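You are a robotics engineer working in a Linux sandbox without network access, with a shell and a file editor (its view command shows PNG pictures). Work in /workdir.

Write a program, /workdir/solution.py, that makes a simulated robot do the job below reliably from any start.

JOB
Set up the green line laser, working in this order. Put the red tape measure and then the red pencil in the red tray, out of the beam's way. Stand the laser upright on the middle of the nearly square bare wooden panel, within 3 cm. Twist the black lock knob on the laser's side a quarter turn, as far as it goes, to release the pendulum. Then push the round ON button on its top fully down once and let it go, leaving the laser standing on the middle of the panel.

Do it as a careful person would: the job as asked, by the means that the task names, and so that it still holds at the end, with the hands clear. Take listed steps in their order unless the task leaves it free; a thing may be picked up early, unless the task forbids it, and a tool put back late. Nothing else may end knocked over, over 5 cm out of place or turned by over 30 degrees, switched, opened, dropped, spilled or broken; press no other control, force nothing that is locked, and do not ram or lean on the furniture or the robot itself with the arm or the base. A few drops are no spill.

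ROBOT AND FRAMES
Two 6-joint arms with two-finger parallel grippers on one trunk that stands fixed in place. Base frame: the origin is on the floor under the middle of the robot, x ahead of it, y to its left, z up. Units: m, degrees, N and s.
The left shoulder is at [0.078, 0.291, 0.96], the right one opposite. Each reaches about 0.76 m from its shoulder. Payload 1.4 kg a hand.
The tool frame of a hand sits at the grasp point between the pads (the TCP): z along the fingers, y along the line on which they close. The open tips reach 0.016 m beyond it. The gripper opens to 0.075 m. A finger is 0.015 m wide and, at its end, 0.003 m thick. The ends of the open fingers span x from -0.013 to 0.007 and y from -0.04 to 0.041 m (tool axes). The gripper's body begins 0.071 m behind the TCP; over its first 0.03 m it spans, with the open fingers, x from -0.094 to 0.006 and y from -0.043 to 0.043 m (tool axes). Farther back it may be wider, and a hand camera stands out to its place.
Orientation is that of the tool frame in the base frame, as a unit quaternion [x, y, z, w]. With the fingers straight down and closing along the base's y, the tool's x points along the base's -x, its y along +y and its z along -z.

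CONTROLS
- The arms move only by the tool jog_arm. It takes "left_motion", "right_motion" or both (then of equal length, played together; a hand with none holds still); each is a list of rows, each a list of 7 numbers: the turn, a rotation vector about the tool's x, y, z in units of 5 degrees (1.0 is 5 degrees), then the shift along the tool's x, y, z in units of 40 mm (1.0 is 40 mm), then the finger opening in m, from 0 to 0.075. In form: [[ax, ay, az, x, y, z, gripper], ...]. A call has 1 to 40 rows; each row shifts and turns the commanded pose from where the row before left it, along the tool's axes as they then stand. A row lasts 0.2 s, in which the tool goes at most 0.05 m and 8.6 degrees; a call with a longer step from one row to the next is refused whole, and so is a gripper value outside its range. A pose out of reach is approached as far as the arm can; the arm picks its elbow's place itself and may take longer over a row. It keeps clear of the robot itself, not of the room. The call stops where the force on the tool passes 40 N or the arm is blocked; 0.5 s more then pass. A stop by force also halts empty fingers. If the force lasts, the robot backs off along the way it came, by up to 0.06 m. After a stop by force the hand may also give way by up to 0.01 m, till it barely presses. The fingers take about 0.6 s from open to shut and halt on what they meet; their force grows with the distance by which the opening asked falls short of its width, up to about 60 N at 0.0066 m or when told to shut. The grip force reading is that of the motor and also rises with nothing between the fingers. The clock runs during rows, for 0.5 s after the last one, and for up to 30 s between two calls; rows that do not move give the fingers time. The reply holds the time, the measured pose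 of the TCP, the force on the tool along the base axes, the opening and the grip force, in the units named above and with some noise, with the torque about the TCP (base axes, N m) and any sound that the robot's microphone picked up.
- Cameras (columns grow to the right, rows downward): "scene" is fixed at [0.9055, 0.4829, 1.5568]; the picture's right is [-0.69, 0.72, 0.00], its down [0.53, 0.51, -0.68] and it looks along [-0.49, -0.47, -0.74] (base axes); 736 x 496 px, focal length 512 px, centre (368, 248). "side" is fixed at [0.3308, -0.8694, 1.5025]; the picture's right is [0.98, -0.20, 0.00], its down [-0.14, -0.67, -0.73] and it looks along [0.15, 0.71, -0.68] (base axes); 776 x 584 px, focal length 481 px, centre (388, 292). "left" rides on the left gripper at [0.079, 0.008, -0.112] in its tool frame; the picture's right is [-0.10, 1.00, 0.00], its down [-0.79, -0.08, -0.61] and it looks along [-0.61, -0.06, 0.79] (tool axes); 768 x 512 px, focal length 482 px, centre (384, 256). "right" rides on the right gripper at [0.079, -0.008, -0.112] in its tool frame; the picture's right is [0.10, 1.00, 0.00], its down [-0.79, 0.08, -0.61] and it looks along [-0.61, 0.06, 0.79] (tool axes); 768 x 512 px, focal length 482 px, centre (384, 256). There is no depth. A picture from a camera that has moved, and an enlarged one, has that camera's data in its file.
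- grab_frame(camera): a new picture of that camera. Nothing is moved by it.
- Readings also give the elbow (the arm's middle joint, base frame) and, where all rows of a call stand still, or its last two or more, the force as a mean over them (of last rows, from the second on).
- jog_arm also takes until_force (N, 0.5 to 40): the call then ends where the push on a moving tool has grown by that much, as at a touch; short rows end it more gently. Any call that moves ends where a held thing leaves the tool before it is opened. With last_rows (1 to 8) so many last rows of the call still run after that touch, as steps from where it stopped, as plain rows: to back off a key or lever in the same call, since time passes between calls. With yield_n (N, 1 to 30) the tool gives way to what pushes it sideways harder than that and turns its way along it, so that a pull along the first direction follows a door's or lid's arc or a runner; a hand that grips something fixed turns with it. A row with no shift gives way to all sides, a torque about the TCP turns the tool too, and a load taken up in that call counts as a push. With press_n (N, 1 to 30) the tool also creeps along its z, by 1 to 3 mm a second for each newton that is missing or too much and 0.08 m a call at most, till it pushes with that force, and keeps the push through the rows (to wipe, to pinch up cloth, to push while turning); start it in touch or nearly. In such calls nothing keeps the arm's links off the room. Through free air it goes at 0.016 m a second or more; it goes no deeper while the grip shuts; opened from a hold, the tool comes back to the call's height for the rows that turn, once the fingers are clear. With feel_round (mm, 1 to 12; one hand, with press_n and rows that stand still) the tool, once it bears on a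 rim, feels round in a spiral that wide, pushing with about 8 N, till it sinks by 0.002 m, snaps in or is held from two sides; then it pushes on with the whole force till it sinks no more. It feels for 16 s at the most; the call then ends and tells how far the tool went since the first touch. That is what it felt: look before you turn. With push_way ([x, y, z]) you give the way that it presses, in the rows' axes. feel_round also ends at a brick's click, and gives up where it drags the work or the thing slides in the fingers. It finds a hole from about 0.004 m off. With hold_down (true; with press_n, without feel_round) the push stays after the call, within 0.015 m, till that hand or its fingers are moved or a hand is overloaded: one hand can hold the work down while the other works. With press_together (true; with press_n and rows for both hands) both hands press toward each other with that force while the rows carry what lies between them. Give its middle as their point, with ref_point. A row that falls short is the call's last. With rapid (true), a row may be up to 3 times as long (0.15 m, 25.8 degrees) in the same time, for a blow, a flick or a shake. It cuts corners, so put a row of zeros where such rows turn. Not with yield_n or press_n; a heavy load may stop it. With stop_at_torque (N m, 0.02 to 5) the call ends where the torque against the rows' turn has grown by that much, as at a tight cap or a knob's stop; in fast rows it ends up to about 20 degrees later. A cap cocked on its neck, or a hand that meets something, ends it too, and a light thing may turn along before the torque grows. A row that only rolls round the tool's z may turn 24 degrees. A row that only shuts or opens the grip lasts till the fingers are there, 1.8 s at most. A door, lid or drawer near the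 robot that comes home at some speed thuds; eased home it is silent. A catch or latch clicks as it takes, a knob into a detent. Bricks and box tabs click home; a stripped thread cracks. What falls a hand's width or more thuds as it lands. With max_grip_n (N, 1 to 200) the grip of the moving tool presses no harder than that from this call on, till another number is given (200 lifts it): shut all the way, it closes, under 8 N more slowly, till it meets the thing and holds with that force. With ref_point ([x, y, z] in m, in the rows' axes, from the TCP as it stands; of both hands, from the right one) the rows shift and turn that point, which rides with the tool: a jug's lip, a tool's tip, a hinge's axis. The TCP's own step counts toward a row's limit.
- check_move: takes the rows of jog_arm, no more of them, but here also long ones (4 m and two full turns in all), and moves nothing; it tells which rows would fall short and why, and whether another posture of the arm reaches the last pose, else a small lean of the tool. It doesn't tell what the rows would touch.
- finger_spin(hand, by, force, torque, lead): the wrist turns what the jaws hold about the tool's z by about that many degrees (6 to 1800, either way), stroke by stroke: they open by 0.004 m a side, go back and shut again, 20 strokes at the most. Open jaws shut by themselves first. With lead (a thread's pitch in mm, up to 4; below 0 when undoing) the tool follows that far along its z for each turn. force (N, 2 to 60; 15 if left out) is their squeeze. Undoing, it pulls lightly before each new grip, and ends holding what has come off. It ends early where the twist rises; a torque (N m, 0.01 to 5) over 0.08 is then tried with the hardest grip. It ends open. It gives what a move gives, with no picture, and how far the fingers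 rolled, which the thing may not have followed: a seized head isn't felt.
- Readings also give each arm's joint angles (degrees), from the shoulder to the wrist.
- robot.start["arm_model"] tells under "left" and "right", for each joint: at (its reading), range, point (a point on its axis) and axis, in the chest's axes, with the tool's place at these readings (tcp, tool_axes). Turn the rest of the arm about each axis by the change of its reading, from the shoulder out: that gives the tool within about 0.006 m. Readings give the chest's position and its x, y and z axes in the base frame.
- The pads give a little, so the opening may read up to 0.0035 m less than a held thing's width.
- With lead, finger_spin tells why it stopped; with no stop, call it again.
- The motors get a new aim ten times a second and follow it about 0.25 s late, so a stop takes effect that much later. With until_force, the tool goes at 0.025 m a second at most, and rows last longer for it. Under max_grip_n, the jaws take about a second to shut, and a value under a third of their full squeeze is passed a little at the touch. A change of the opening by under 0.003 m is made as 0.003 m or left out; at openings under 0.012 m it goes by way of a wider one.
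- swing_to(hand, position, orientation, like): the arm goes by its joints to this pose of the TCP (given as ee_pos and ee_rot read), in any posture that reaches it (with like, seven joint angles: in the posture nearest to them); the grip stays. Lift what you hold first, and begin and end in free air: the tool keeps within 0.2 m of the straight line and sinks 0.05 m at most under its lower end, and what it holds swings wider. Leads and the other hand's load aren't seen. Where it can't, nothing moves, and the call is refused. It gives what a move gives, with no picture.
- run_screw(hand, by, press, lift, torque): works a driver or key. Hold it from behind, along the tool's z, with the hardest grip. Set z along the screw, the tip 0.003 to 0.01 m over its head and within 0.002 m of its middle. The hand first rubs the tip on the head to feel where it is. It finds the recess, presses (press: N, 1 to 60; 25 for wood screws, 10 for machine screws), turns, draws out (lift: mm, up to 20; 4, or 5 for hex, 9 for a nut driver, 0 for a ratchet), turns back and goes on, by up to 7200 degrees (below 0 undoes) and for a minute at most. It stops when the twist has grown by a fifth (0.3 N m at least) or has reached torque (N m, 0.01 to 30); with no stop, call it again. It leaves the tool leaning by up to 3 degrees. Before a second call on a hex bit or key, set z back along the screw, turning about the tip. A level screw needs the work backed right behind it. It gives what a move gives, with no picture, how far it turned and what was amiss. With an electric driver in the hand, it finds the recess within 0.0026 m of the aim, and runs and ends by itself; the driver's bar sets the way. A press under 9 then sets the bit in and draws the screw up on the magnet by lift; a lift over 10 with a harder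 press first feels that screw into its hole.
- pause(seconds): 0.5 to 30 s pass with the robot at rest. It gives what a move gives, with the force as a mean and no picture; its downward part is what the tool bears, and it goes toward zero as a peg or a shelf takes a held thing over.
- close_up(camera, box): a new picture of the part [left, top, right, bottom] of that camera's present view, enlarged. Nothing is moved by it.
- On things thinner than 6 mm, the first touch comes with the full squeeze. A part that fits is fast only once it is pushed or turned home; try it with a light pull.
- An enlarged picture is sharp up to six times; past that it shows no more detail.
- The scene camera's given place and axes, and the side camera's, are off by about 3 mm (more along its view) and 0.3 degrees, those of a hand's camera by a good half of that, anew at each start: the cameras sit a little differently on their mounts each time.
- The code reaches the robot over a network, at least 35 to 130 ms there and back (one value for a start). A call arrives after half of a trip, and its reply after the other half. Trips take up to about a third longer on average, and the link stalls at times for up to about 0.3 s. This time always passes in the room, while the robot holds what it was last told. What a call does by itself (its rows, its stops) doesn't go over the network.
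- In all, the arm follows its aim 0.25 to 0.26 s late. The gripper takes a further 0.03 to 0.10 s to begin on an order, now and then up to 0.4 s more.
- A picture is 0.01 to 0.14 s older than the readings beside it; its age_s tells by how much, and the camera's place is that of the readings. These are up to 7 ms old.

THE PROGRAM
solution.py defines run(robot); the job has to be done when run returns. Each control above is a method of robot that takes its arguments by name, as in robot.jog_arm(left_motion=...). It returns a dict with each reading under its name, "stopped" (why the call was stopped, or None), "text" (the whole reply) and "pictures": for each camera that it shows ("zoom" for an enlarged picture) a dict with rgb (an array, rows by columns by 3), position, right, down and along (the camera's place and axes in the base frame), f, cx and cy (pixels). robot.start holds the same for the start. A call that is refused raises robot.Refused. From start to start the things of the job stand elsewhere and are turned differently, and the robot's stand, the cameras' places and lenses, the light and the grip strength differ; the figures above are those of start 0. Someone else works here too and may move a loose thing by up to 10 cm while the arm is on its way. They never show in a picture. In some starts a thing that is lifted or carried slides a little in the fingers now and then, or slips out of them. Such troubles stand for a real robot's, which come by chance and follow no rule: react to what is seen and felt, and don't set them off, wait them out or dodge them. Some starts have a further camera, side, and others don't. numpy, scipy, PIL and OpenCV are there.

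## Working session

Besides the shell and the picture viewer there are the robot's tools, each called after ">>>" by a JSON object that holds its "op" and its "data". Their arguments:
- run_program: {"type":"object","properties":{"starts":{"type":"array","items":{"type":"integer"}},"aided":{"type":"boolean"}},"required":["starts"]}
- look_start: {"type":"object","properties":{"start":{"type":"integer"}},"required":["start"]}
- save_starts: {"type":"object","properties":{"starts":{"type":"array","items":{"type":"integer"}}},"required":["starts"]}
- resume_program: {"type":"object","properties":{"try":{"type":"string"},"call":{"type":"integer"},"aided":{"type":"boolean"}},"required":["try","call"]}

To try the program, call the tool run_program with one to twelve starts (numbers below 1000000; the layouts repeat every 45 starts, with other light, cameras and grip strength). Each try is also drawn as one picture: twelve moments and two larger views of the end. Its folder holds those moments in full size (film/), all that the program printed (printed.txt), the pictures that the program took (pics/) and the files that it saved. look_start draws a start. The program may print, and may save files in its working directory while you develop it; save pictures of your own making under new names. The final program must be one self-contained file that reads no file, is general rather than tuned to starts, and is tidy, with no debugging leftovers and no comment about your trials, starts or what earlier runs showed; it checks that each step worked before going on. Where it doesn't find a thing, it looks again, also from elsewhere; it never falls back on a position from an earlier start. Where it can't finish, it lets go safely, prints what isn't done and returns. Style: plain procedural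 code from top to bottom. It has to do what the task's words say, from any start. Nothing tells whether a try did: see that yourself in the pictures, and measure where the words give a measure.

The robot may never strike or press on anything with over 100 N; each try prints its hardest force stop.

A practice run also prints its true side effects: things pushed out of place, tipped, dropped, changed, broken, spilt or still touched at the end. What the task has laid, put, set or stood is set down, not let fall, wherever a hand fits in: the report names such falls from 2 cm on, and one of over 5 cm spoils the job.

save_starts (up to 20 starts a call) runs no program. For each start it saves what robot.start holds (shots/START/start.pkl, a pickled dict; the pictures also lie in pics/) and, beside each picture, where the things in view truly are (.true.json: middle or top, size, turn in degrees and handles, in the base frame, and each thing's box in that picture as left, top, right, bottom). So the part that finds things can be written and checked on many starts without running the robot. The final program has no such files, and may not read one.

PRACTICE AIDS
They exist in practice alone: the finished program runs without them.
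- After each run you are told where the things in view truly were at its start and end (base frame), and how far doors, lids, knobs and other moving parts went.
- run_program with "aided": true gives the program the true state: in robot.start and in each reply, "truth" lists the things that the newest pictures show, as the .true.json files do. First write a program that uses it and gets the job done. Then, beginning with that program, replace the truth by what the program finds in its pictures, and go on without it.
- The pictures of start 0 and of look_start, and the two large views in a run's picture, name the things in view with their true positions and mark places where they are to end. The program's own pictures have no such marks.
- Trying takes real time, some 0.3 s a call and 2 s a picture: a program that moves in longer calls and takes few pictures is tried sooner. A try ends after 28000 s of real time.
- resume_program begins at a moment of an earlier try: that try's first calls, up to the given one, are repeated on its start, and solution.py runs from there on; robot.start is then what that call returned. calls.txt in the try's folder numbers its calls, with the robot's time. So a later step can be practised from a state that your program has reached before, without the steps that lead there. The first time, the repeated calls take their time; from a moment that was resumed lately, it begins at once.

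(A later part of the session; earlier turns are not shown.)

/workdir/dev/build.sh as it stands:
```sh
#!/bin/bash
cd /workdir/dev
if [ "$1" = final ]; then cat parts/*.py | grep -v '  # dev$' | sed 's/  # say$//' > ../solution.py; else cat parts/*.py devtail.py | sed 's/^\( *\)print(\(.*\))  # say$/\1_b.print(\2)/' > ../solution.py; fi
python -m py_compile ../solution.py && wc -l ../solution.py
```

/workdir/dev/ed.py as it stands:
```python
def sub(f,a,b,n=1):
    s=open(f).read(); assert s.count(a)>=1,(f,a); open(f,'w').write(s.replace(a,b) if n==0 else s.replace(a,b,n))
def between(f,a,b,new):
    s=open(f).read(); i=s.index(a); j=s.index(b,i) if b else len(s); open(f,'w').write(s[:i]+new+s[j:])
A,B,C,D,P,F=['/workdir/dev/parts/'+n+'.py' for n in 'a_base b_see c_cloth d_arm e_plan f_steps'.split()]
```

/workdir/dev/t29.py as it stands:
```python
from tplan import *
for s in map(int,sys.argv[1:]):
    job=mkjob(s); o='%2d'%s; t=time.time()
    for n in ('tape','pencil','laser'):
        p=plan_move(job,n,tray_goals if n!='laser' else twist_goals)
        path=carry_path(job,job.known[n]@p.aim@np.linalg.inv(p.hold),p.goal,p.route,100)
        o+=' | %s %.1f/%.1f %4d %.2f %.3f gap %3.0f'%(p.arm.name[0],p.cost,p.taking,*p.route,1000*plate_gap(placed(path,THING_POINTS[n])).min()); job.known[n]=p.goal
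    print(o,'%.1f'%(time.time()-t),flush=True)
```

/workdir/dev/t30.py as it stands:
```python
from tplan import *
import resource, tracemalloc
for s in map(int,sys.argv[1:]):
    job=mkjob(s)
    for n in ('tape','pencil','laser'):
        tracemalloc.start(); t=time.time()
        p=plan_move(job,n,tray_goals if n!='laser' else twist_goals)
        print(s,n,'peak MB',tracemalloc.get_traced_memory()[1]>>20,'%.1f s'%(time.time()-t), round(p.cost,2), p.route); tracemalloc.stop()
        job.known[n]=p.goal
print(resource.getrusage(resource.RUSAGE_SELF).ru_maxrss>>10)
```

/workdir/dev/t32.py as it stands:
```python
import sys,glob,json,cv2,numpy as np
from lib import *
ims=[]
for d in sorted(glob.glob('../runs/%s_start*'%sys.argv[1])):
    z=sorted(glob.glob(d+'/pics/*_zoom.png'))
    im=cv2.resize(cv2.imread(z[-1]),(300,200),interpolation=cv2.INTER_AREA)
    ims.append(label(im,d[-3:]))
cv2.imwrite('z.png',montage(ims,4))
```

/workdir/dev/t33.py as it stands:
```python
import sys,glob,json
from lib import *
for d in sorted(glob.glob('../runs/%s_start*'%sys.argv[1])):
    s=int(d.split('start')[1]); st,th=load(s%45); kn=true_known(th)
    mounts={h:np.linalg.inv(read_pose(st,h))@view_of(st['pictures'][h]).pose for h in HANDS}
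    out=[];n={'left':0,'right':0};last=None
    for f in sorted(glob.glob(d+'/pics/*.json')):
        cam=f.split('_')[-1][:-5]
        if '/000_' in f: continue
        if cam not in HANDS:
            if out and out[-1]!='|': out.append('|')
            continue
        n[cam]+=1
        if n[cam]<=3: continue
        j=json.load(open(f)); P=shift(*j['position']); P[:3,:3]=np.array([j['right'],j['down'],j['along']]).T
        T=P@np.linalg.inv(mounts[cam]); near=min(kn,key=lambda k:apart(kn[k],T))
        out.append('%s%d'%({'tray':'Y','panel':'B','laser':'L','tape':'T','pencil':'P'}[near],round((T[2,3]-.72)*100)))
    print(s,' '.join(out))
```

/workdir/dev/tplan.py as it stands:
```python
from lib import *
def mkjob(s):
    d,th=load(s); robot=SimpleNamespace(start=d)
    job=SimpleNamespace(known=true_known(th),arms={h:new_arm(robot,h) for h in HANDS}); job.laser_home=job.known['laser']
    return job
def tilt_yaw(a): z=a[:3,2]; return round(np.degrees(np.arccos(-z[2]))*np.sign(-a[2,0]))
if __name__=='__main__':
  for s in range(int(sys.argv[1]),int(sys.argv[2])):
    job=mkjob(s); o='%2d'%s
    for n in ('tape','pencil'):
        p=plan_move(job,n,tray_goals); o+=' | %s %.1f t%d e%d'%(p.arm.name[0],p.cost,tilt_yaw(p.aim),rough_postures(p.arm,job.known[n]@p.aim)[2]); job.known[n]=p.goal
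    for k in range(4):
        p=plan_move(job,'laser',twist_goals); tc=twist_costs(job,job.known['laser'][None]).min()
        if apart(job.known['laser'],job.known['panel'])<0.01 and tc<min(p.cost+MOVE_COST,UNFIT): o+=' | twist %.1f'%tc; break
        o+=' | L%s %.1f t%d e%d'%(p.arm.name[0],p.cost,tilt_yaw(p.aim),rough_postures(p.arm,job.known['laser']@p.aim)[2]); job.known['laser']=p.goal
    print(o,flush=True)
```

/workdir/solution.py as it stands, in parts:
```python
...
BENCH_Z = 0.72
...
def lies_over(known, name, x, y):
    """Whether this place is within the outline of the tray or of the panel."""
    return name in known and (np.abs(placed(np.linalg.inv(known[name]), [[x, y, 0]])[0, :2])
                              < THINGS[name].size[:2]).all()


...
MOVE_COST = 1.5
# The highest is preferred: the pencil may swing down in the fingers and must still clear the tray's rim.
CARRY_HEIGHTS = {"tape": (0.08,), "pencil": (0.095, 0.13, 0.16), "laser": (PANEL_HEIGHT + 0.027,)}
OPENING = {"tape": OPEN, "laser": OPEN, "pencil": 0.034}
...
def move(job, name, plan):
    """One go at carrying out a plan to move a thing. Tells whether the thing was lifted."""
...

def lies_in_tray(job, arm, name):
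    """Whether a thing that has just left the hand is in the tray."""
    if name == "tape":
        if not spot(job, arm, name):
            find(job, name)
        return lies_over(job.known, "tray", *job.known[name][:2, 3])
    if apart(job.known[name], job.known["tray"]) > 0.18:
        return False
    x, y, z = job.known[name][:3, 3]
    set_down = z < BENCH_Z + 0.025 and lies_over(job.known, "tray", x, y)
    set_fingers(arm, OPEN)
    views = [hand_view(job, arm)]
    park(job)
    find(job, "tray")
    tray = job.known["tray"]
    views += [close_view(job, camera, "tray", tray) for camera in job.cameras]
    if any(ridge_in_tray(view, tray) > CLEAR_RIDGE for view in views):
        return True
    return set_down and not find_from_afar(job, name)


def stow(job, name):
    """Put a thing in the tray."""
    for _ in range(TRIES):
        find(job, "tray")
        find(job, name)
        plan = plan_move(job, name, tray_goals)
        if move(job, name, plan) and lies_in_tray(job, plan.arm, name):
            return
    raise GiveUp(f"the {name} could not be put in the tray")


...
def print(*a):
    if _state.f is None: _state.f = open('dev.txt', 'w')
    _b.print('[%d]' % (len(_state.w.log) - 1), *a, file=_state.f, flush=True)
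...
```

View /workdir/dev/z.png

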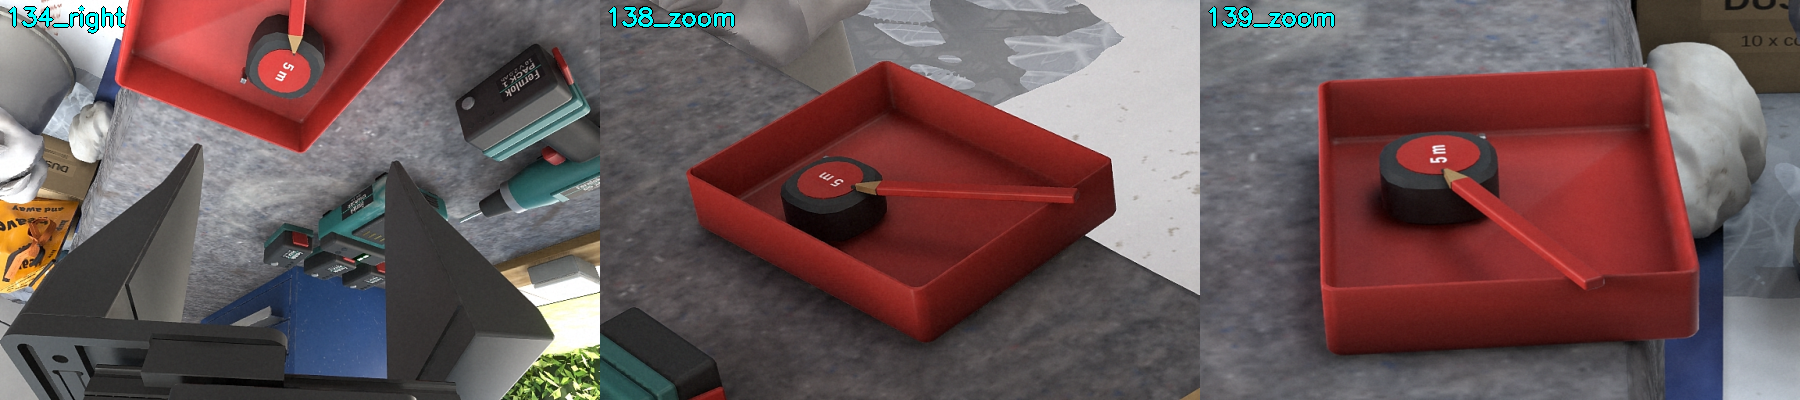

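```bash
cd /workdir/dev; export OMP_NUM_THREADS=1; PYTHONPATH=. python - <<'E'
from ed import *
sub(P,'''# The highest is preferred: the pencil may swing down in the fingers and must still clear the tray's rim.
CARRY_HEIGHTS = {"tape": (0.08,),''','''# The highest is preferred: a thing may slide or swing down in the fingers and must still clear the tray's rim.
CARRY_HEIGHTS = {"tape": (0.08, 0.1),''')
sub(F,'def lies_in_tray(job, arm, name):','def lies_in_tray(job, arm, name, set_down):')
sub(F,'''    x, y, z = job.known[name][:3, 3]
    set_down = z < BENCH_Z + 0.025 and lies_over(job.known, "tray", x, y)
''','')
sub(F,'''        if move(job, name, plan) and lies_in_tray(job, plan.arm, name):
            return
''','''        if not move(job, name, plan):
            continue
        x, y, z = job.known[name][:3, 3]
        set_down = z < BENCH_Z + 0.025 and lies_over(job.known, "tray", x, y)
        if lies_in_tray(job, plan.arm, name, set_down):
            if not set_down:
                print(f"The {name} was not set down: it left the fingers early and lies where it fell.")  # say
            return
''')
E
./build.sh; python t29.py 27 14 6 36 3 | cut -c1-150; python t30.py 27; grep -h "relaxed" ../runs/03[3-9]*/dev.txt | awk '{gsub(/\[|\]/," "); print $5}' | sort -n | tail -4; ./build.sh final; awk 'length>120' ../solution.py | wc -l; python -m pyflakes ../solution.py 2>&1 | head; grep -n "print(" ../solution.py; sed -n '/^def lies_in_tray/,/^def stand_laser/p' ../solution.py; cp -r parts parts_v20
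```

```text
1621 ../solution.py
27 | r 5.7/2.8  -52 0.08 0.100 gap  15 | r 4.9/1.6  -15 0.08 0.160 gap  45 | r 2.9/0.3 -173 0.00 0.045 gap  77 9.2
14 | r 1.0/0.3  -24 0.00 0.100 gap 307 | r 54.9/27.8  -45 0.00 0.160 gap 344 | l 0.4/0.1  -51 0.00 0.045 gap 292 2.1
 6 | r 1.4/0.5  -51 0.00 0.100 gap 366 | r 1.0/0.5  -20 0.00 0.160 gap 264 | l 1.8/1.5   56 0.00 0.045 gap 334 1.8
36 | r 0.4/0.3  -25 0.00 0.100 gap 236 | r 8.3/3.0   -3 0.00 0.095 gap 365 | l 3.9/0.5 -153 0.00 0.045 gap 211 1.4
 3 | r 0.4/0.3   23 0.00 0.100 gap 236 | r 2.8/0.8  -46 0.00 0.160 gap 287 | l 2.2/0.7 -107 0.00 0.045 gap 230 1.5
27 tape peak MB 58 5.3 s 5.72 [-52.     0.08   0.1 ]
27 pencil peak MB 85 4.1 s 4.94 [-15.     0.08   0.16]
27 laser peak MB 38 0.4 s 2.92 [-173.       0.       0.045]
195
9.8
10.5
10.5
10.9
1533 ../solution.py
0
python3.13: No module named pyflakes
1392:                print(f"The {name} was not set down: it left the fingers early and lies where it fell.")
1532:        print(f"Stopped, as {trouble}. Not done: {', '.join(to_do)}.")
def lies_in_tray(job, arm, name, set_down):
    """Whether a thing that has just left the hand is in the tray."""
    if name == "tape":
        if not spot(job, arm, name):
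            find(job, name)
        return lies_over(job.known, "tray", *job.known[name][:2, 3])
    if apart(job.known[name], job.known["tray"]) > 0.18:
        return False
    set_fingers(arm, OPEN)
    views = [hand_view(job, arm)]
    park(job)
    find(job, "tray")
    tray = job.known["tray"]
    views += [close_view(job, camera, "tray", tray) for camera in job.cameras]
    if any(ridge_in_tray(view, tray) > CLEAR_RIDGE for view in views):
        return True
    return set_down and not find_from_afar(job, name)


def stow(job, name):
    """Put a thing in the tray."""
    for _ in range(TRIES):
        find(job, "tray")
        find(job, name)
        plan = plan_move(job, name, tray_goals)
        if not move(job, name, plan):
            continue
        x, y, z = job.known[name][:3, 3]
        set_down = z < BENCH_Z + 0.025 and lies_over(job.known, "tray", x, y)
        if lies_in_tray(job, plan.arm, name, set_down):
            if not set_down:
                print(f"The {name} was not set down: it left the fingers early and lies where it fell.")
            return
    raise GiveUp(f"the {name} could not be put in the tray")


def stand_laser(job, tolerance, for_twist=False):
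```

>>> {"op": "run_program", "data": {"starts": [443,444,445,446,447,448,449,450,451,452,453,454]}}

```text
start 443: the program ran to its end; ended at 268 s after 205 calls; force stops 0; side effects: none; picture: runs/041_start443/film.png
truly, at the start (base frame, m): tape measure middle [0.421, -0.18, 0.737], turned -32.0 degrees; coffee pod tray middle [0.517, -0.42, 0.745], turned 177.0 degrees; carpenter's pencil middle [0.569, -0.156, 0.724], turned 0.0 degrees; line laser middle [0.416, 0.298, 0.77], turned 173.0 degrees; bare wood panel middle [0.559, 0.064, 0.729], turned 170.0 degrees; laser pendulum lock middle [0.423, 0.352, 0.778], turned to 0.0 degrees (shut 0.0, open 90.0); line laser power button middle [0.414, 0.283, 0.822], slid to -0.0 (shut 0.0, open 0.004)
truly, at the end (base frame, m): tape measure middle [0.56, -0.392, 0.741], turned -17.0 degrees; coffee pod tray middle [0.517, -0.42, 0.745], turned 177.0 degrees; carpenter's pencil middle [0.524, -0.468, 0.728], turned -18.0 degrees; line laser middle [0.562, 0.064, 0.788], turned -113.0 degrees; bare wood panel middle [0.559, 0.064, 0.729], turned 170.0 degrees; laser pendulum lock middle [0.512, 0.085, 0.796], turned to 90.0 degrees (shut 0.0, open 90.0); line laser power button middle [0.576, 0.058, 0.84], slid to -0.0 (shut 0.0, open 0.004)
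truly, parts that move: laser pendulum lock turns from 0 (shut) to 90 (open) degrees: 0 at the start, 0 to 90 on the way, 90 at the end; line laser power button slides from 0 (shut) to 4 (open) mm: -0 at the start, -0 to 4 on the way, -0 at the end; cordless orbital sander switch turns from 0 (shut) to 50 (open) degrees: -0 at the start, -0 to -0 on the way, -0 at the end; cordless orbital sander dust fan turns from 0 (shut) to 360 (open) degrees: 0 at the start, 0 to 0 on the way, 0 at the end; drywall screw slides from 0 (shut) to 21 (open) mm: 0 at the start, 0 to 21 on the way, 0 at the end; battery pack test button slides from 0 (shut) to 4 (open) mm: -0 at the start, -0 to -0 on the way, -0 at the end; battery pack release latch turns from 0 (shut) to 14 (open) degrees: -0 at the start, -0 to -0 on the way, -0 at the end; cordless drill driver trigger slides from 0 (shut) to 8 (open) mm: -0 at the start, -0 to -0 on the way, -0 at the end

start 444: the program ran to its end; ended at 278 s after 209 calls; force stops 0; side effects: none; picture: runs/041_start444/film.png
truly, at the start (base frame, m): tape measure middle [0.637, -0.286, 0.737], turned -48.0 degrees; coffee pod tray middle [0.521, -0.463, 0.745], turned 179.0 degrees; carpenter's pencil middle [0.609, -0.18, 0.724], turned 10.0 degrees; line laser middle [0.533, 0.187, 0.77], turned -175.0 degrees; bare wood panel middle [0.534, -0.021, 0.729], turned 97.0 degrees; laser pendulum lock middle [0.528, 0.241, 0.778], turned to 0.0 degrees (shut 0.0, open 90.0); line laser power button middle [0.534, 0.172, 0.822], slid to -0.0 (shut 0.0, open 0.004)
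truly, at the end (base frame, m): tape measure middle [0.587, -0.489, 0.741], turned -28.0 degrees; coffee pod tray middle [0.523, -0.467, 0.745], turned -180.0 degrees; carpenter's pencil middle [0.53, -0.438, 0.728], turned 29.0 degrees; line laser middle [0.535, -0.024, 0.788], turned -122.0 degrees; bare wood panel middle [0.534, -0.021, 0.729], turned 97.0 degrees; laser pendulum lock middle [0.489, 0.005, 0.796], turned to 90.0 degrees (shut 0.0, open 90.0); line laser power button middle [0.548, -0.032, 0.84], slid to -0.0 (shut 0.0, open 0.004)
truly, parts that move: laser pendulum lock turns from 0 (shut) to 90 (open) degrees: 0 at the start, 0 to 90 on the way, 90 at the end; line laser power button slides from 0 (shut) to 4 (open) mm: -0 at the start, -0 to 4 on the way, -0 at the end; cordless orbital sander switch turns from 0 (shut) to 50 (open) degrees: -0 at the start, -0 to -0 on the way, -0 at the end; cordless orbital sander dust fan turns from 0 (shut) to 360 (open) degrees: 0 at the start, 0 to 0 on the way, 0 at the end; drywall screw slides from 0 (shut) to 21 (open) mm: 0 at the start, 0 to 21 on the way, 21 at the end; battery pack test button slides from 0 (shut) to 4 (open) mm: -0 at the start, -0 to -0 on the way, -0 at the end; battery pack release latch turns from 0 (shut) to 14 (open) degrees: -0 at the start, -0 to -0 on the way, -0 at the end; cordless drill driver trigger slides from 0 (shut) to 8 (open) mm: -0 at the start, -0 to -0 on the way, -0 at the end

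start 445: the program ran to its end; ended at 265 s after 209 calls; force stops 0; side effects: none; picture: runs/041_start445/film.png
truly, at the start (base frame, m): tape measure middle [0.411, -0.273, 0.737], turned -45.0 degrees; coffee pod tray middle [0.469, -0.503, 0.745], turned 6.0 degrees; carpenter's pencil middle [0.554, -0.093, 0.724], turned 86.0 degrees; line laser middle [0.449, 0.348, 0.77], turned 10.0 degrees; bare wood panel middle [0.406, -0.01, 0.729], turned 7.0 degrees; laser pendulum lock middle [0.459, 0.294, 0.778], turned to 0.0 degrees (shut 0.0, open 90.0); line laser power button middle [0.447, 0.363, 0.822], slid to -0.0 (shut 0.0, open 0.004); cordless orbital sander switch middle [0.64, 0.16, 0.786], turned to -0.0 degrees (shut 0.0, open 50.0); drywall screw middle [0.675, -0.14, 0.78], slid to 0.0 (shut 0.0, open 0.021); drywall screw middle [0.675, -0.06, 0.78], slid to 0.0 (shut 0.0, open 0.021); drywall screw middle [0.675, -0.22, 0.78], slid to 0.0 (shut 0.0, open 0.021); cordless orbital sander dust fan middle [0.69, 0.16, 0.742], turned to 0.0 degrees (shut 0.0, open 360.0); cordless orbital sander middle [0.721, 0.16, 0.779], turned -90.0 degrees
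truly, at the end (base frame, m): tape measure middle [0.527, -0.477, 0.741], turned -68.0 degrees; coffee pod tray middle [0.469, -0.507, 0.745], turned 7.0 degrees; carpenter's pencil middle [0.48, -0.536, 0.728], turned -9.0 degrees; line laser middle [0.41, -0.006, 0.788], turned -30.0 degrees; bare wood panel middle [0.406, -0.01, 0.729], turned 7.0 degrees; laser pendulum lock middle [0.383, -0.052, 0.796], turned to 90.0 degrees (shut 0.0, open 90.0); line laser power button middle [0.418, 0.007, 0.84], slid to -0.0 (shut 0.0, open 0.004)
truly, parts that move: laser pendulum lock turns from 0 (shut) to 90 (open) degrees: 0 at the start, 0 to 90 on the way, 90 at the end; line laser power button slides from 0 (shut) to 4 (open) mm: -0 at the start, -0 to 4 on the way, -0 at the end; cordless orbital sander switch turns from 0 (shut) to 50 (open) degrees: -0 at the start, -0 to -0 on the way, -0 at the end; drywall screw slides from 0 (shut) to 21 (open) mm: 0 at the start, 0 to 21 on the way, 0 at the end; cordless orbital sander dust fan turns from 0 (shut) to 360 (open) degrees: 0 at the start, 0 to 0 on the way, 0 at the end; battery pack test button slides from 0 (shut) to 4 (open) mm: -0 at the start, -0 to -0 on the way, -0 at the end; battery pack release latch turns from 0 (shut) to 14 (open) degrees: -0 at the start, -0 to -0 on the way, -0 at the end; cordless drill driver trigger slides from 0 (shut) to 8 (open) mm: -0 at the start, -0 to -0 on the way, -0 at the end

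start 446: the program ran to its end; ended at 265 s after 209 calls; force stops 0; side effects: none; picture: runs/041_start446/film.png
truly, at the start (base frame, m): tape measure middle [0.472, -0.189, 0.737], turned 96.0 degrees; coffee pod tray middle [0.611, -0.406, 0.745], turned -91.0 degrees; carpenter's pencil middle [0.618, -0.223, 0.724], turned -171.0 degrees; line laser middle [0.476, 0.32, 0.77], turned -147.0 degrees; bare wood panel middle [0.586, 0.103, 0.729], turned 59.0 degrees; laser pendulum lock middle [0.446, 0.365, 0.778], turned to 0.0 degrees (shut 0.0, open 90.0); line laser power button middle [0.484, 0.307, 0.822], slid to -0.0 (shut 0.0, open 0.004)
truly, at the end (base frame, m): tape measure middle [0.581, -0.361, 0.741], turned 89.0 degrees; coffee pod tray middle [0.611, -0.406, 0.745], turned -91.0 degrees; carpenter's pencil middle [0.602, -0.46, 0.728], turned 148.0 degrees; line laser middle [0.586, 0.102, 0.788], turned -114.0 degrees; bare wood panel middle [0.586, 0.103, 0.729], turned 59.0 degrees; laser pendulum lock middle [0.536, 0.125, 0.796], turned to 90.0 degrees (shut 0.0, open 90.0); line laser power button middle [0.599, 0.096, 0.84], slid to -0.0 (shut 0.0, open 0.004)
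truly, parts that move: laser pendulum lock turns from 0 (shut) to 90 (open) degrees: 0 at the start, 0 to 90 on the way, 90 at the end; line laser power button slides from 0 (shut) to 4 (open) mm: -0 at the start, -0 to 4 on the way, -0 at the end; cordless orbital sander switch turns from 0 (shut) to 50 (open) degrees: -0 at the start, -0 to -0 on the way, -0 at the end; cordless orbital sander dust fan turns from 0 (shut) to 360 (open) degrees: 0 at the start, 0 to 0 on the way, 0 at the end; battery pack test button slides from 0 (shut) to 4 (open) mm: -0 at the start, -0 to -0 on the way, -0 at the end; drywall screw slides from 0 (shut) to 21 (open) mm: 0 at the start, 0 to 21 on the way, 0 at the end; battery pack release latch turns from 0 (shut) to 14 (open) degrees: -0 at the start, -0 to -0 on the way, -0 at the end; cordless drill driver trigger slides from 0 (shut) to 8 (open) mm: -0 at the start, -0 to -0 on the way, -0 at the end

start 447: the program ran to its end; ended at 265 s after 211 calls; force stops 0; side effects: none; picture: runs/041_start447/film.png
truly, at the start (base frame, m): tape measure middle [0.5, -0.387, 0.737], turned -180.0 degrees; coffee pod tray middle [0.477, -0.587, 0.745], turned -109.0 degrees; carpenter's pencil middle [0.404, -0.196, 0.724], turned 0.0 degrees; line laser middle [0.4, 0.241, 0.77], turned -25.0 degrees; bare wood panel middle [0.453, -0.027, 0.729], turned -53.0 degrees; laser pendulum lock middle [0.378, 0.192, 0.778], turned to 0.0 degrees (shut 0.0, open 90.0); line laser power button middle [0.406, 0.254, 0.822], slid to -0.0 (shut 0.0, open 0.004); cordless orbital sander switch middle [0.64, 0.11, 0.786], turned to -0.0 degrees (shut 0.0, open 50.0)
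truly, at the end (base frame, m): tape measure middle [0.519, -0.559, 0.741], turned 177.0 degrees; coffee pod tray middle [0.477, -0.587, 0.745], turned -109.0 degrees; carpenter's pencil middle [0.438, -0.577, 0.728], turned -94.0 degrees; line laser middle [0.451, -0.023, 0.788], turned -122.0 degrees; bare wood panel middle [0.453, -0.027, 0.729], turned -53.0 degrees; laser pendulum lock middle [0.405, 0.006, 0.796], turned to 90.0 degrees (shut 0.0, open 90.0); line laser power button middle [0.464, -0.031, 0.84], slid to -0.0 (shut 0.0, open 0.004)
truly, parts that move: laser pendulum lock turns from 0 (shut) to 90 (open) degrees: 0 at the start, 0 to 90 on the way, 90 at the end; line laser power button slides from 0 (shut) to 4 (open) mm: -0 at the start, -0 to 4 on the way, -0 at the end; cordless orbital sander switch turns from 0 (shut) to 50 (open) degrees: -0 at the start, -0 to -0 on the way, -0 at the end; cordless orbital sander dust fan turns from 0 (shut) to 360 (open) degrees: 0 at the start, 0 to 0 on the way, 0 at the end; drywall screw slides from 0 (shut) to 21 (open) mm: 0 at the start, 0 to 21 on the way, 0 at the end; battery pack test button slides from 0 (shut) to 4 (open) mm: -0 at the start, -0 to -0 on the way, -0 at the end; battery pack release latch turns from 0 (shut) to 14 (open) degrees: -0 at the start, -0 to -0 on the way, -0 at the end; cordless drill driver trigger slides from 0 (shut) to 8 (open) mm: -0 at the start, -0 to -0 on the way, -0 at the end

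start 448: the program ran to its end; ended at 258 s after 200 calls; force stops 0; side effects: none; picture: runs/041_start448/film.png
truly, at the start (base frame, m): tape measure middle [0.507, -0.32, 0.737], turned 165.0 degrees; coffee pod tray middle [0.515, -0.503, 0.745], turned -178.0 degrees; carpenter's pencil middle [0.457, -0.196, 0.724], turned -3.0 degrees; line laser middle [0.597, 0.179, 0.77], turned -155.0 degrees; bare wood panel middle [0.485, -0.029, 0.729], turned 4.0 degrees; laser pendulum lock middle [0.574, 0.228, 0.778], turned to 0.0 degrees (shut 0.0, open 90.0); line laser power button middle [0.603, 0.165, 0.822], slid to -0.0 (shut 0.0, open 0.004); cordless orbital sander switch middle [0.69, 0.11, 0.786], turned to -0.0 degrees (shut 0.0, open 50.0)
truly, at the end (base frame, m): tape measure middle [0.577, -0.525, 0.741], turned 166.0 degrees; coffee pod tray middle [0.515, -0.504, 0.745], turned -178.0 degrees; carpenter's pencil middle [0.522, -0.47, 0.728], turned 17.0 degrees; line laser middle [0.487, -0.028, 0.788], turned -129.0 degrees; bare wood panel middle [0.485, -0.029, 0.729], turned 4.0 degrees; laser pendulum lock middle [0.445, 0.006, 0.796], turned to 90.0 degrees (shut 0.0, open 90.0); line laser power button middle [0.498, -0.037, 0.84], slid to -0.0 (shut 0.0, open 0.004)
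truly, parts that move: laser pendulum lock turns from 0 (shut) to 90 (open) degrees: 0 at the start, 0 to 90 on the way, 90 at the end; line laser power button slides from 0 (shut) to 4 (open) mm: -0 at the start, -0 to 4 on the way, -0 at the end; cordless orbital sander switch turns from 0 (shut) to 50 (open) degrees: -0 at the start, -0 to -0 on the way, -0 at the end; cordless orbital sander dust fan turns from 0 (shut) to 360 (open) degrees: 0 at the start, 0 to 0 on the way, 0 at the end; drywall screw slides from 0 (shut) to 21 (open) mm: 0 at the start, 0 to 21 on the way, 21 at the end; battery pack test button slides from 0 (shut) to 4 (open) mm: -0 at the start, -0 to -0 on the way, -0 at the end; battery pack release latch turns from 0 (shut) to 14 (open) degrees: -0 at the start, -0 to -0 on the way, -0 at the end; cordless drill driver trigger slides from 0 (shut) to 8 (open) mm: -0 at the start, -0 to -0 on the way, -0 at the end

start 449: the program ran to its end; ended at 254 s after 200 calls; force stops 0; side effects: none; picture: runs/041_start449/film.png
truly, at the start (base frame, m): tape measure middle [0.48, -0.23, 0.737], turned 162.0 degrees; coffee pod tray middle [0.495, -0.422, 0.745], turned 177.0 degrees; carpenter's pencil middle [0.488, -0.14, 0.724], turned 162.0 degrees; line laser middle [0.485, 0.296, 0.77], turned -70.0 degrees; bare wood panel middle [0.528, 0.048, 0.729], turned 69.0 degrees; laser pendulum lock middle [0.434, 0.277, 0.778], turned to 0.0 degrees (shut 0.0, open 90.0); line laser power button middle [0.499, 0.301, 0.822], slid to -0.0 (shut 0.0, open 0.004); cordless orbital sander switch middle [0.69, 0.16, 0.786], turned to -0.0 degrees (shut 0.0, open 50.0)
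truly, at the end (base frame, m): tape measure middle [0.557, -0.445, 0.741], turned 163.0 degrees; coffee pod tray middle [0.496, -0.423, 0.745], turned 177.0 degrees; carpenter's pencil middle [0.468, -0.427, 0.728], turned -138.0 degrees; line laser middle [0.53, 0.049, 0.788], turned -121.0 degrees; bare wood panel middle [0.528, 0.048, 0.729], turned 69.0 degrees; laser pendulum lock middle [0.484, 0.077, 0.796], turned to 90.0 degrees (shut 0.0, open 90.0); line laser power button middle [0.543, 0.041, 0.84], slid to -0.0 (shut 0.0, open 0.004)
truly, parts that move: laser pendulum lock turns from 0 (shut) to 90 (open) degrees: 0 at the start, 0 to 90 on the way, 90 at the end; line laser power button slides from 0 (shut) to 4 (open) mm: -0 at the start, -0 to 4 on the way, -0 at the end; cordless orbital sander switch turns from 0 (shut) to 50 (open) degrees: -0 at the start, -0 to -0 on the way, -0 at the end; cordless orbital sander dust fan turns from 0 (shut) to 360 (open) degrees: 0 at the start, 0 to 0 on the way, 0 at the end; drywall screw slides from 0 (shut) to 21 (open) mm: 0 at the start, 0 to 21 on the way, 21 at the end; battery pack test button slides from 0 (shut) to 4 (open) mm: -0 at the start, -0 to -0 on the way, -0 at the end; battery pack release latch turns from 0 (shut) to 14 (open) degrees: -0 at the start, -0 to -0 on the way, -0 at the end; cordless drill driver trigger slides from 0 (shut) to 8 (open) mm: -0 at the start, -0 to -0 on the way, -0 at the end

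start 450: the program ran to its end; ended at 290 s after 230 calls; force stops 0; side effects: none; picture: runs/041_start450/film.png
truly, at the start (base frame, m): tape measure middle [0.527, -0.222, 0.737], turned 4.0 degrees; coffee pod tray middle [0.531, -0.45, 0.745], turned 104.0 degrees; carpenter's pencil middle [0.518, -0.14, 0.724], turned 180.0 degrees; line laser middle [0.559, 0.309, 0.77], turned 58.0 degrees; bare wood panel middle [0.533, 0.065, 0.729], turned -90.0 degrees; laser pendulum lock middle [0.605, 0.28, 0.778], turned to 0.0 degrees (shut 0.0, open 90.0); line laser power button middle [0.546, 0.317, 0.822], slid to -0.0 (shut 0.0, open 0.004)
truly, at the end (base frame, m): tape measure middle [0.516, -0.497, 0.741], turned 0.0 degrees; coffee pod tray middle [0.531, -0.45, 0.745], turned 105.0 degrees; carpenter's pencil middle [0.556, -0.43, 0.728], turned 120.0 degrees; line laser middle [0.534, 0.065, 0.788], turned -61.0 degrees; bare wood panel middle [0.533, 0.065, 0.729], turned -90.0 degrees; laser pendulum lock middle [0.486, 0.039, 0.796], turned to 90.0 degrees (shut 0.0, open 90.0); line laser power button middle [0.547, 0.073, 0.84], slid to -0.0 (shut 0.0, open 0.004)
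truly, parts that move: laser pendulum lock turns from 0 (shut) to 90 (open) degrees: 0 at the start, 0 to 90 on the way, 90 at the end; line laser power button slides from 0 (shut) to 4 (open) mm: -0 at the start, -0 to 4 on the way, -0 at the end; cordless orbital sander switch turns from 0 (shut) to 50 (open) degrees: -0 at the start, -0 to -0 on the way, -0 at the end; cordless orbital sander dust fan turns from 0 (shut) to 360 (open) degrees: 0 at the start, 0 to 0 on the way, 0 at the end; drywall screw slides from 0 (shut) to 21 (open) mm: 0 at the start, 0 to 21 on the way, 21 at the end; battery pack test button slides from 0 (shut) to 4 (open) mm: -0 at the start, -0 to -0 on the way, -0 at the end; battery pack release latch turns from 0 (shut) to 14 (open) degrees: -0 at the start, -0 to -0 on the way, -0 at the end; cordless drill driver trigger slides from 0 (shut) to 8 (open) mm: -0 at the start, -0 to -0 on the way, -0 at the end

start 451: the program ran to its end; ended at 252 s after 194 calls; force stops 0; side effects: none; picture: runs/041_start451/film.png
truly, at the start (base frame, m): tape measure middle [0.543, -0.268, 0.737], turned 102.0 degrees; coffee pod tray middle [0.459, -0.46, 0.745], turned -88.0 degrees; carpenter's pencil middle [0.435, -0.076, 0.724], turned -169.0 degrees; line laser middle [0.527, 0.297, 0.77], turned 104.0 degrees; bare wood panel middle [0.49, 0.06, 0.729], turned 180.0 degrees; laser pendulum lock middle [0.58, 0.31, 0.778], turned to 0.0 degrees (shut 0.0, open 90.0); line laser power button middle [0.513, 0.293, 0.822], slid to -0.0 (shut 0.0, open 0.004); cordless orbital sander switch middle [0.64, 0.21, 0.786], turned to -0.0 degrees (shut 0.0, open 50.0); cordless orbital sander dust fan middle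 [0.69, 0.21, 0.742], turned to 0.0 degrees (shut 0.0, open 360.0); cordless orbital sander middle [0.721, 0.21, 0.779], turned -90.0 degrees; battery pack test button middle [0.634, -0.36, 0.738], slid to -0.0 (shut 0.0, open 0.004)
truly, at the end (base frame, m): tape measure middle [0.492, -0.499, 0.741], turned 156.0 degrees; coffee pod tray middle [0.459, -0.46, 0.745], turned -88.0 degrees; carpenter's pencil middle [0.424, -0.449, 0.728], turned 93.0 degrees; line laser middle [0.491, 0.061, 0.788], turned -39.0 degrees; bare wood panel middle [0.49, 0.06, 0.729], turned 180.0 degrees; laser pendulum lock middle [0.457, 0.019, 0.796], turned to 90.0 degrees (shut 0.0, open 90.0); line laser power button middle [0.501, 0.073, 0.84], slid to -0.0 (shut 0.0, open 0.004)
truly, parts that move: laser pendulum lock turns from 0 (shut) to 90 (open) degrees: 0 at the start, 0 to 90 on the way, 90 at the end; line laser power button slides from 0 (shut) to 4 (open) mm: -0 at the start, -0 to 4 on the way, -0 at the end; cordless orbital sander switch turns from 0 (shut) to 50 (open) degrees: -0 at the start, -0 to -0 on the way, -0 at the end; cordless orbital sander dust fan turns from 0 (shut) to 360 (open) degrees: 0 at the start, 0 to 0 on the way, 0 at the end; battery pack test button slides from 0 (shut) to 4 (open) mm: -0 at the start, -0 to -0 on the way, -0 at the end; drywall screw slides from 0 (shut) to 21 (open) mm: 0 at the start, 0 to 21 on the way, 0 at the end; battery pack release latch turns from 0 (shut) to 14 (open) degrees: -0 at the start, -0 to -0 on the way, -0 at the end; cordless drill driver trigger slides from 0 (shut) to 8 (open) mm: -0 at the start, -0 to -0 on the way, -0 at the end

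start 452: the program ran to its end; ended at 279 s after 220 calls; force stops 0; side effects: none; picture: runs/041_start452/film.png
truly, at the start (base frame, m): tape measure middle [0.433, -0.21, 0.737], turned 146.0 degrees; coffee pod tray middle [0.538, -0.427, 0.745], turned 180.0 degrees; carpenter's pencil middle [0.528, -0.107, 0.724], turned -166.0 degrees; line laser middle [0.592, 0.297, 0.77], turned -20.0 degrees; bare wood panel middle [0.503, 0.056, 0.729], turned 164.0 degrees; laser pendulum lock middle [0.574, 0.246, 0.778], turned to 0.0 degrees (shut 0.0, open 90.0); line laser power button middle [0.597, 0.311, 0.822], slid to -0.0 (shut 0.0, open 0.004); cordless orbital sander switch middle [0.69, 0.21, 0.786], turned to -0.0 degrees (shut 0.0, open 50.0)
truly, at the end (base frame, m): tape measure middle [0.595, -0.448, 0.741], turned 165.0 degrees; coffee pod tray middle [0.538, -0.427, 0.745], turned 180.0 degrees; carpenter's pencil middle [0.524, -0.394, 0.728], turned -165.0 degrees; line laser middle [0.501, 0.062, 0.788], turned -60.0 degrees; bare wood panel middle [0.503, 0.056, 0.729], turned 164.0 degrees; laser pendulum lock middle [0.454, 0.035, 0.796], turned to 90.0 degrees (shut 0.0, open 90.0); line laser power button middle [0.514, 0.069, 0.84], slid to -0.0 (shut 0.0, open 0.004)
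truly, parts that move: laser pendulum lock turns from 0 (shut) to 90 (open) degrees: 0 at the start, 0 to 90 on the way, 90 at the end; line laser power button slides from 0 (shut) to 4 (open) mm: -0 at the start, -0 to 4 on the way, -0 at the end; cordless orbital sander switch turns from 0 (shut) to 50 (open) degrees: -0 at the start, -0 to -0 on the way, -0 at the end; cordless orbital sander dust fan turns from 0 (shut) to 360 (open) degrees: 0 at the start, 0 to 0 on the way, 0 at the end; drywall screw slides from 0 (shut) to 21 (open) mm: 0 at the start, 0 to 21 on the way, 0 at the end; battery pack test button slides from 0 (shut) to 4 (open) mm: -0 at the start, -0 to -0 on the way, -0 at the end; battery pack release latch turns from 0 (shut) to 14 (open) degrees: -0 at the start, -0 to -0 on the way, -0 at the end; cordless drill driver trigger slides from 0 (shut) to 8 (open) mm: -0 at the start, -0 to -0 on the way, -0 at the end

start 453: the program ran to its end; ended at 305 s after 247 calls; force stops 0; side effects: none; picture: runs/041_start453/film.png
truly, at the start (base frame, m): tape measure middle [0.444, -0.167, 0.737], turned 66.0 degrees; coffee pod tray middle [0.524, -0.485, 0.745], turned -107.0 degrees; carpenter's pencil middle [0.579, -0.18, 0.724], turned -90.0 degrees; line laser middle [0.456, 0.372, 0.77], turned 62.0 degrees; bare wood panel middle [0.533, 0.075, 0.729], turned -10.0 degrees; laser pendulum lock middle [0.504, 0.346, 0.778], turned to 0.0 degrees (shut 0.0, open 90.0); line laser power button middle [0.443, 0.379, 0.822], slid to -0.0 (shut 0.0, open 0.004)
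truly, at the end (base frame, m): tape measure middle [0.503, -0.438, 0.741], turned 89.0 degrees; coffee pod tray middle [0.526, -0.488, 0.745], turned -106.0 degrees; carpenter's pencil middle [0.51, -0.513, 0.728], turned -151.0 degrees; line laser middle [0.536, 0.078, 0.788], turned -70.0 degrees; bare wood panel middle [0.534, 0.075, 0.729], turned -10.0 degrees; line laser power button middle [0.55, 0.083, 0.84], slid to -0.0 (shut 0.0, open 0.004)
truly, parts that move: laser pendulum lock turns from 0 (shut) to 90 (open) degrees: 0 at the start, 0 to 90 on the way, 90 at the end; line laser power button slides from 0 (shut) to 4 (open) mm: -0 at the start, -0 to 4 on the way, -0 at the end; cordless orbital sander switch turns from 0 (shut) to 50 (open) degrees: -0 at the start, -0 to -0 on the way, -0 at the end; cordless orbital sander dust fan turns from 0 (shut) to 360 (open) degrees: 0 at the start, 0 to 0 on the way, 0 at the end; drywall screw slides from 0 (shut) to 21 (open) mm: 0 at the start, 0 to 21 on the way, 0 at the end; battery pack test button slides from 0 (shut) to 4 (open) mm: -0 at the start, -0 to -0 on the way, -0 at the end; battery pack release latch turns from 0 (shut) to 14 (open) degrees: -0 at the start, -0 to -0 on the way, -0 at the end; cordless drill driver trigger slides from 0 (shut) to 8 (open) mm: -0 at the start, -0 to -0 on the way, -0 at the end

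start 454: the program ran to its end; ended at 256 s after 201 calls; force stops 0; side effects: none; picture: runs/041_start454/film.png
truly, at the start (base frame, m): tape measure middle [0.463, -0.24, 0.737], turned 118.0 degrees; coffee pod tray middle [0.494, -0.504, 0.745], turned 125.0 degrees; carpenter's pencil middle [0.608, -0.237, 0.724], turned -114.0 degrees; line laser middle [0.613, 0.19, 0.77], turned -125.0 degrees; bare wood panel middle [0.467, 0.009, 0.729], turned 7.0 degrees; laser pendulum lock middle [0.569, 0.221, 0.778], turned to 0.0 degrees (shut 0.0, open 90.0); line laser power button middle [0.625, 0.181, 0.822], slid to -0.0 (shut 0.0, open 0.004); cordless orbital sander switch middle [0.69, 0.11, 0.786], turned to -0.0 degrees (shut 0.0, open 50.0)
truly, at the end (base frame, m): tape measure middle [0.49, -0.555, 0.741], turned 111.0 degrees; coffee pod tray middle [0.494, -0.504, 0.745], turned 125.0 degrees; carpenter's pencil middle [0.528, -0.478, 0.728], turned 140.0 degrees; line laser middle [0.462, 0.011, 0.788], turned -61.0 degrees; bare wood panel middle [0.467, 0.009, 0.729], turned 7.0 degrees; laser pendulum lock middle [0.415, -0.016, 0.796], turned to 90.0 degrees (shut 0.0, open 90.0); line laser power button middle [0.475, 0.018, 0.84], slid to -0.0 (shut 0.0, open 0.004)
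truly, parts that move: laser pendulum lock turns from 0 (shut) to 90 (open) degrees: 0 at the start, 0 to 90 on the way, 90 at the end; line laser power button slides from 0 (shut) to 4 (open) mm: -0 at the start, -0 to 4 on the way, -0 at the end; cordless orbital sander switch turns from 0 (shut) to 50 (open) degrees: -0 at the start, -0 to -0 on the way, -0 at the end; cordless orbital sander dust fan turns from 0 (shut) to 360 (open) degrees: 0 at the start, 0 to 0 on the way, 0 at the end; battery pack test button slides from 0 (shut) to 4 (open) mm: -0 at the start, -0 to -0 on the way, -0 at the end; battery pack release latch turns from 0 (shut) to 14 (open) degrees: -0 at the start, -0 to -0 on the way, -0 at the end; drywall screw slides from 0 (shut) to 21 (open) mm: 0 at the start, 0 to 21 on the way, 0 at the end; cordless drill driver trigger slides from 0 (shut) to 8 (open) mm: -0 at the start, -0 to -0 on the way, -0 at the end
```

```bash
cd /workdir/dev; export OMP_NUM_THREADS=1; cmp ../solution.py ../runs/041_start454/solution.py && echo same file; cat ../runs/041_start*/printed.txt | head; python t33.py 041 | cut -c1-220; python t32.py 041
```

```text
same file
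443 T15 T7 T6 | Y9 | T15 P5 P4 | Y8 | L15 L14 L13 L10 L10 L10 L10 B10 B10 B10 B10 B10 | B11 B10 B9 B10 | B19 B17 B16 |
444 P14 T7 T5 | Y8 | P15 P5 P3 | Y8 | L16 | L15 L13 L13 L8 L11 L11 B11 B11 B11 B12 | B11 B10 B10 B11 | B18 B17 B15 |
445 T15 T7 T6 | Y9 | P15 P5 P4 | Y8 | L15 L15 L14 L9 L11 L11 L11 L11 L11 B11 B11 B11 B11 B11 B11 B11 | B12 B11 B10 B10 | B20 B18 B17 |
446 T15 T7 T6 | Y8 | T15 P5 | T15 T5 P4 | Y8 | L15 L14 L13 L9 L10 L10 L10 L10 B9 B9 B10 B9 | B9 B8 B7 B8 | B18 B16 B15 |
447 T15 T8 | T15 T8 T6 | Y9 | P15 P5 P4 | Y8 | L14 L14 L13 L9 L9 L10 L10 L10 B9 B9 B9 B9 | B11 B10 B9 B10 | B20 B18 B16 |
448 T16 T7 T6 | Y9 | P15 P5 P4 | Y8 | L13 L12 L11 L6 L9 L9 L9 L9 B9 B9 B9 B10 | B9 B8 B7 B9 | B20 B18 B16 |
449 T16 T7 T6 | Y9 | P15 P5 P4 | Y8 | L15 L14 L13 L9 L10 L10 L10 B10 B10 B10 B10 B11 | B11 B10 B9 B11 | B20 B17 B16 |
450 T16 T8 T6 | Y9 | P15 P6 P4 | Y8 | L14 L13 L12 L8 L10 L10 L10 L10 B10 B10 B10 B10 | B15 B15 B15 B9 B10 B10 | B11 B11 B10 B10 | B19 B17 B15 |
451 T15 T7 T6 | Y8 | P15 P5 P3 | Y8 | L15 L15 L13 L9 L11 L11 L11 B11 B11 B11 B11 B11 | P9 P9 P8 P9 | B20 B17 B16 |
452 T15 T6 T5 | Y8 | P15 P5 P3 | Y8 | L13 L6 L5 | L14 L13 L12 L7 L9 L9 L10 L9 B9 B10 B10 B10 | B9 B9 B8 B8 | B19 B17 B15 |
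453 T15 T7 T6 | Y8 | P15 P4 P3 | Y8 | L14 L13 L12 L8 L9 L9 L9 L10 L9 B9 B9 B9 B9 B9 B10 B9 | B14 B12 B11 B8 B9 B10 B10 | B10 B9 B9 B8 | B19 B17 B15 |
454 T15 T7 T6 | Y8 | P15 P5 P4 | Y8 | L15 L14 L13 L7 L10 L11 L11 B11 B10 B11 B10 B11 | B12 B11 B10 B11 | B20 B17 B16 |
```

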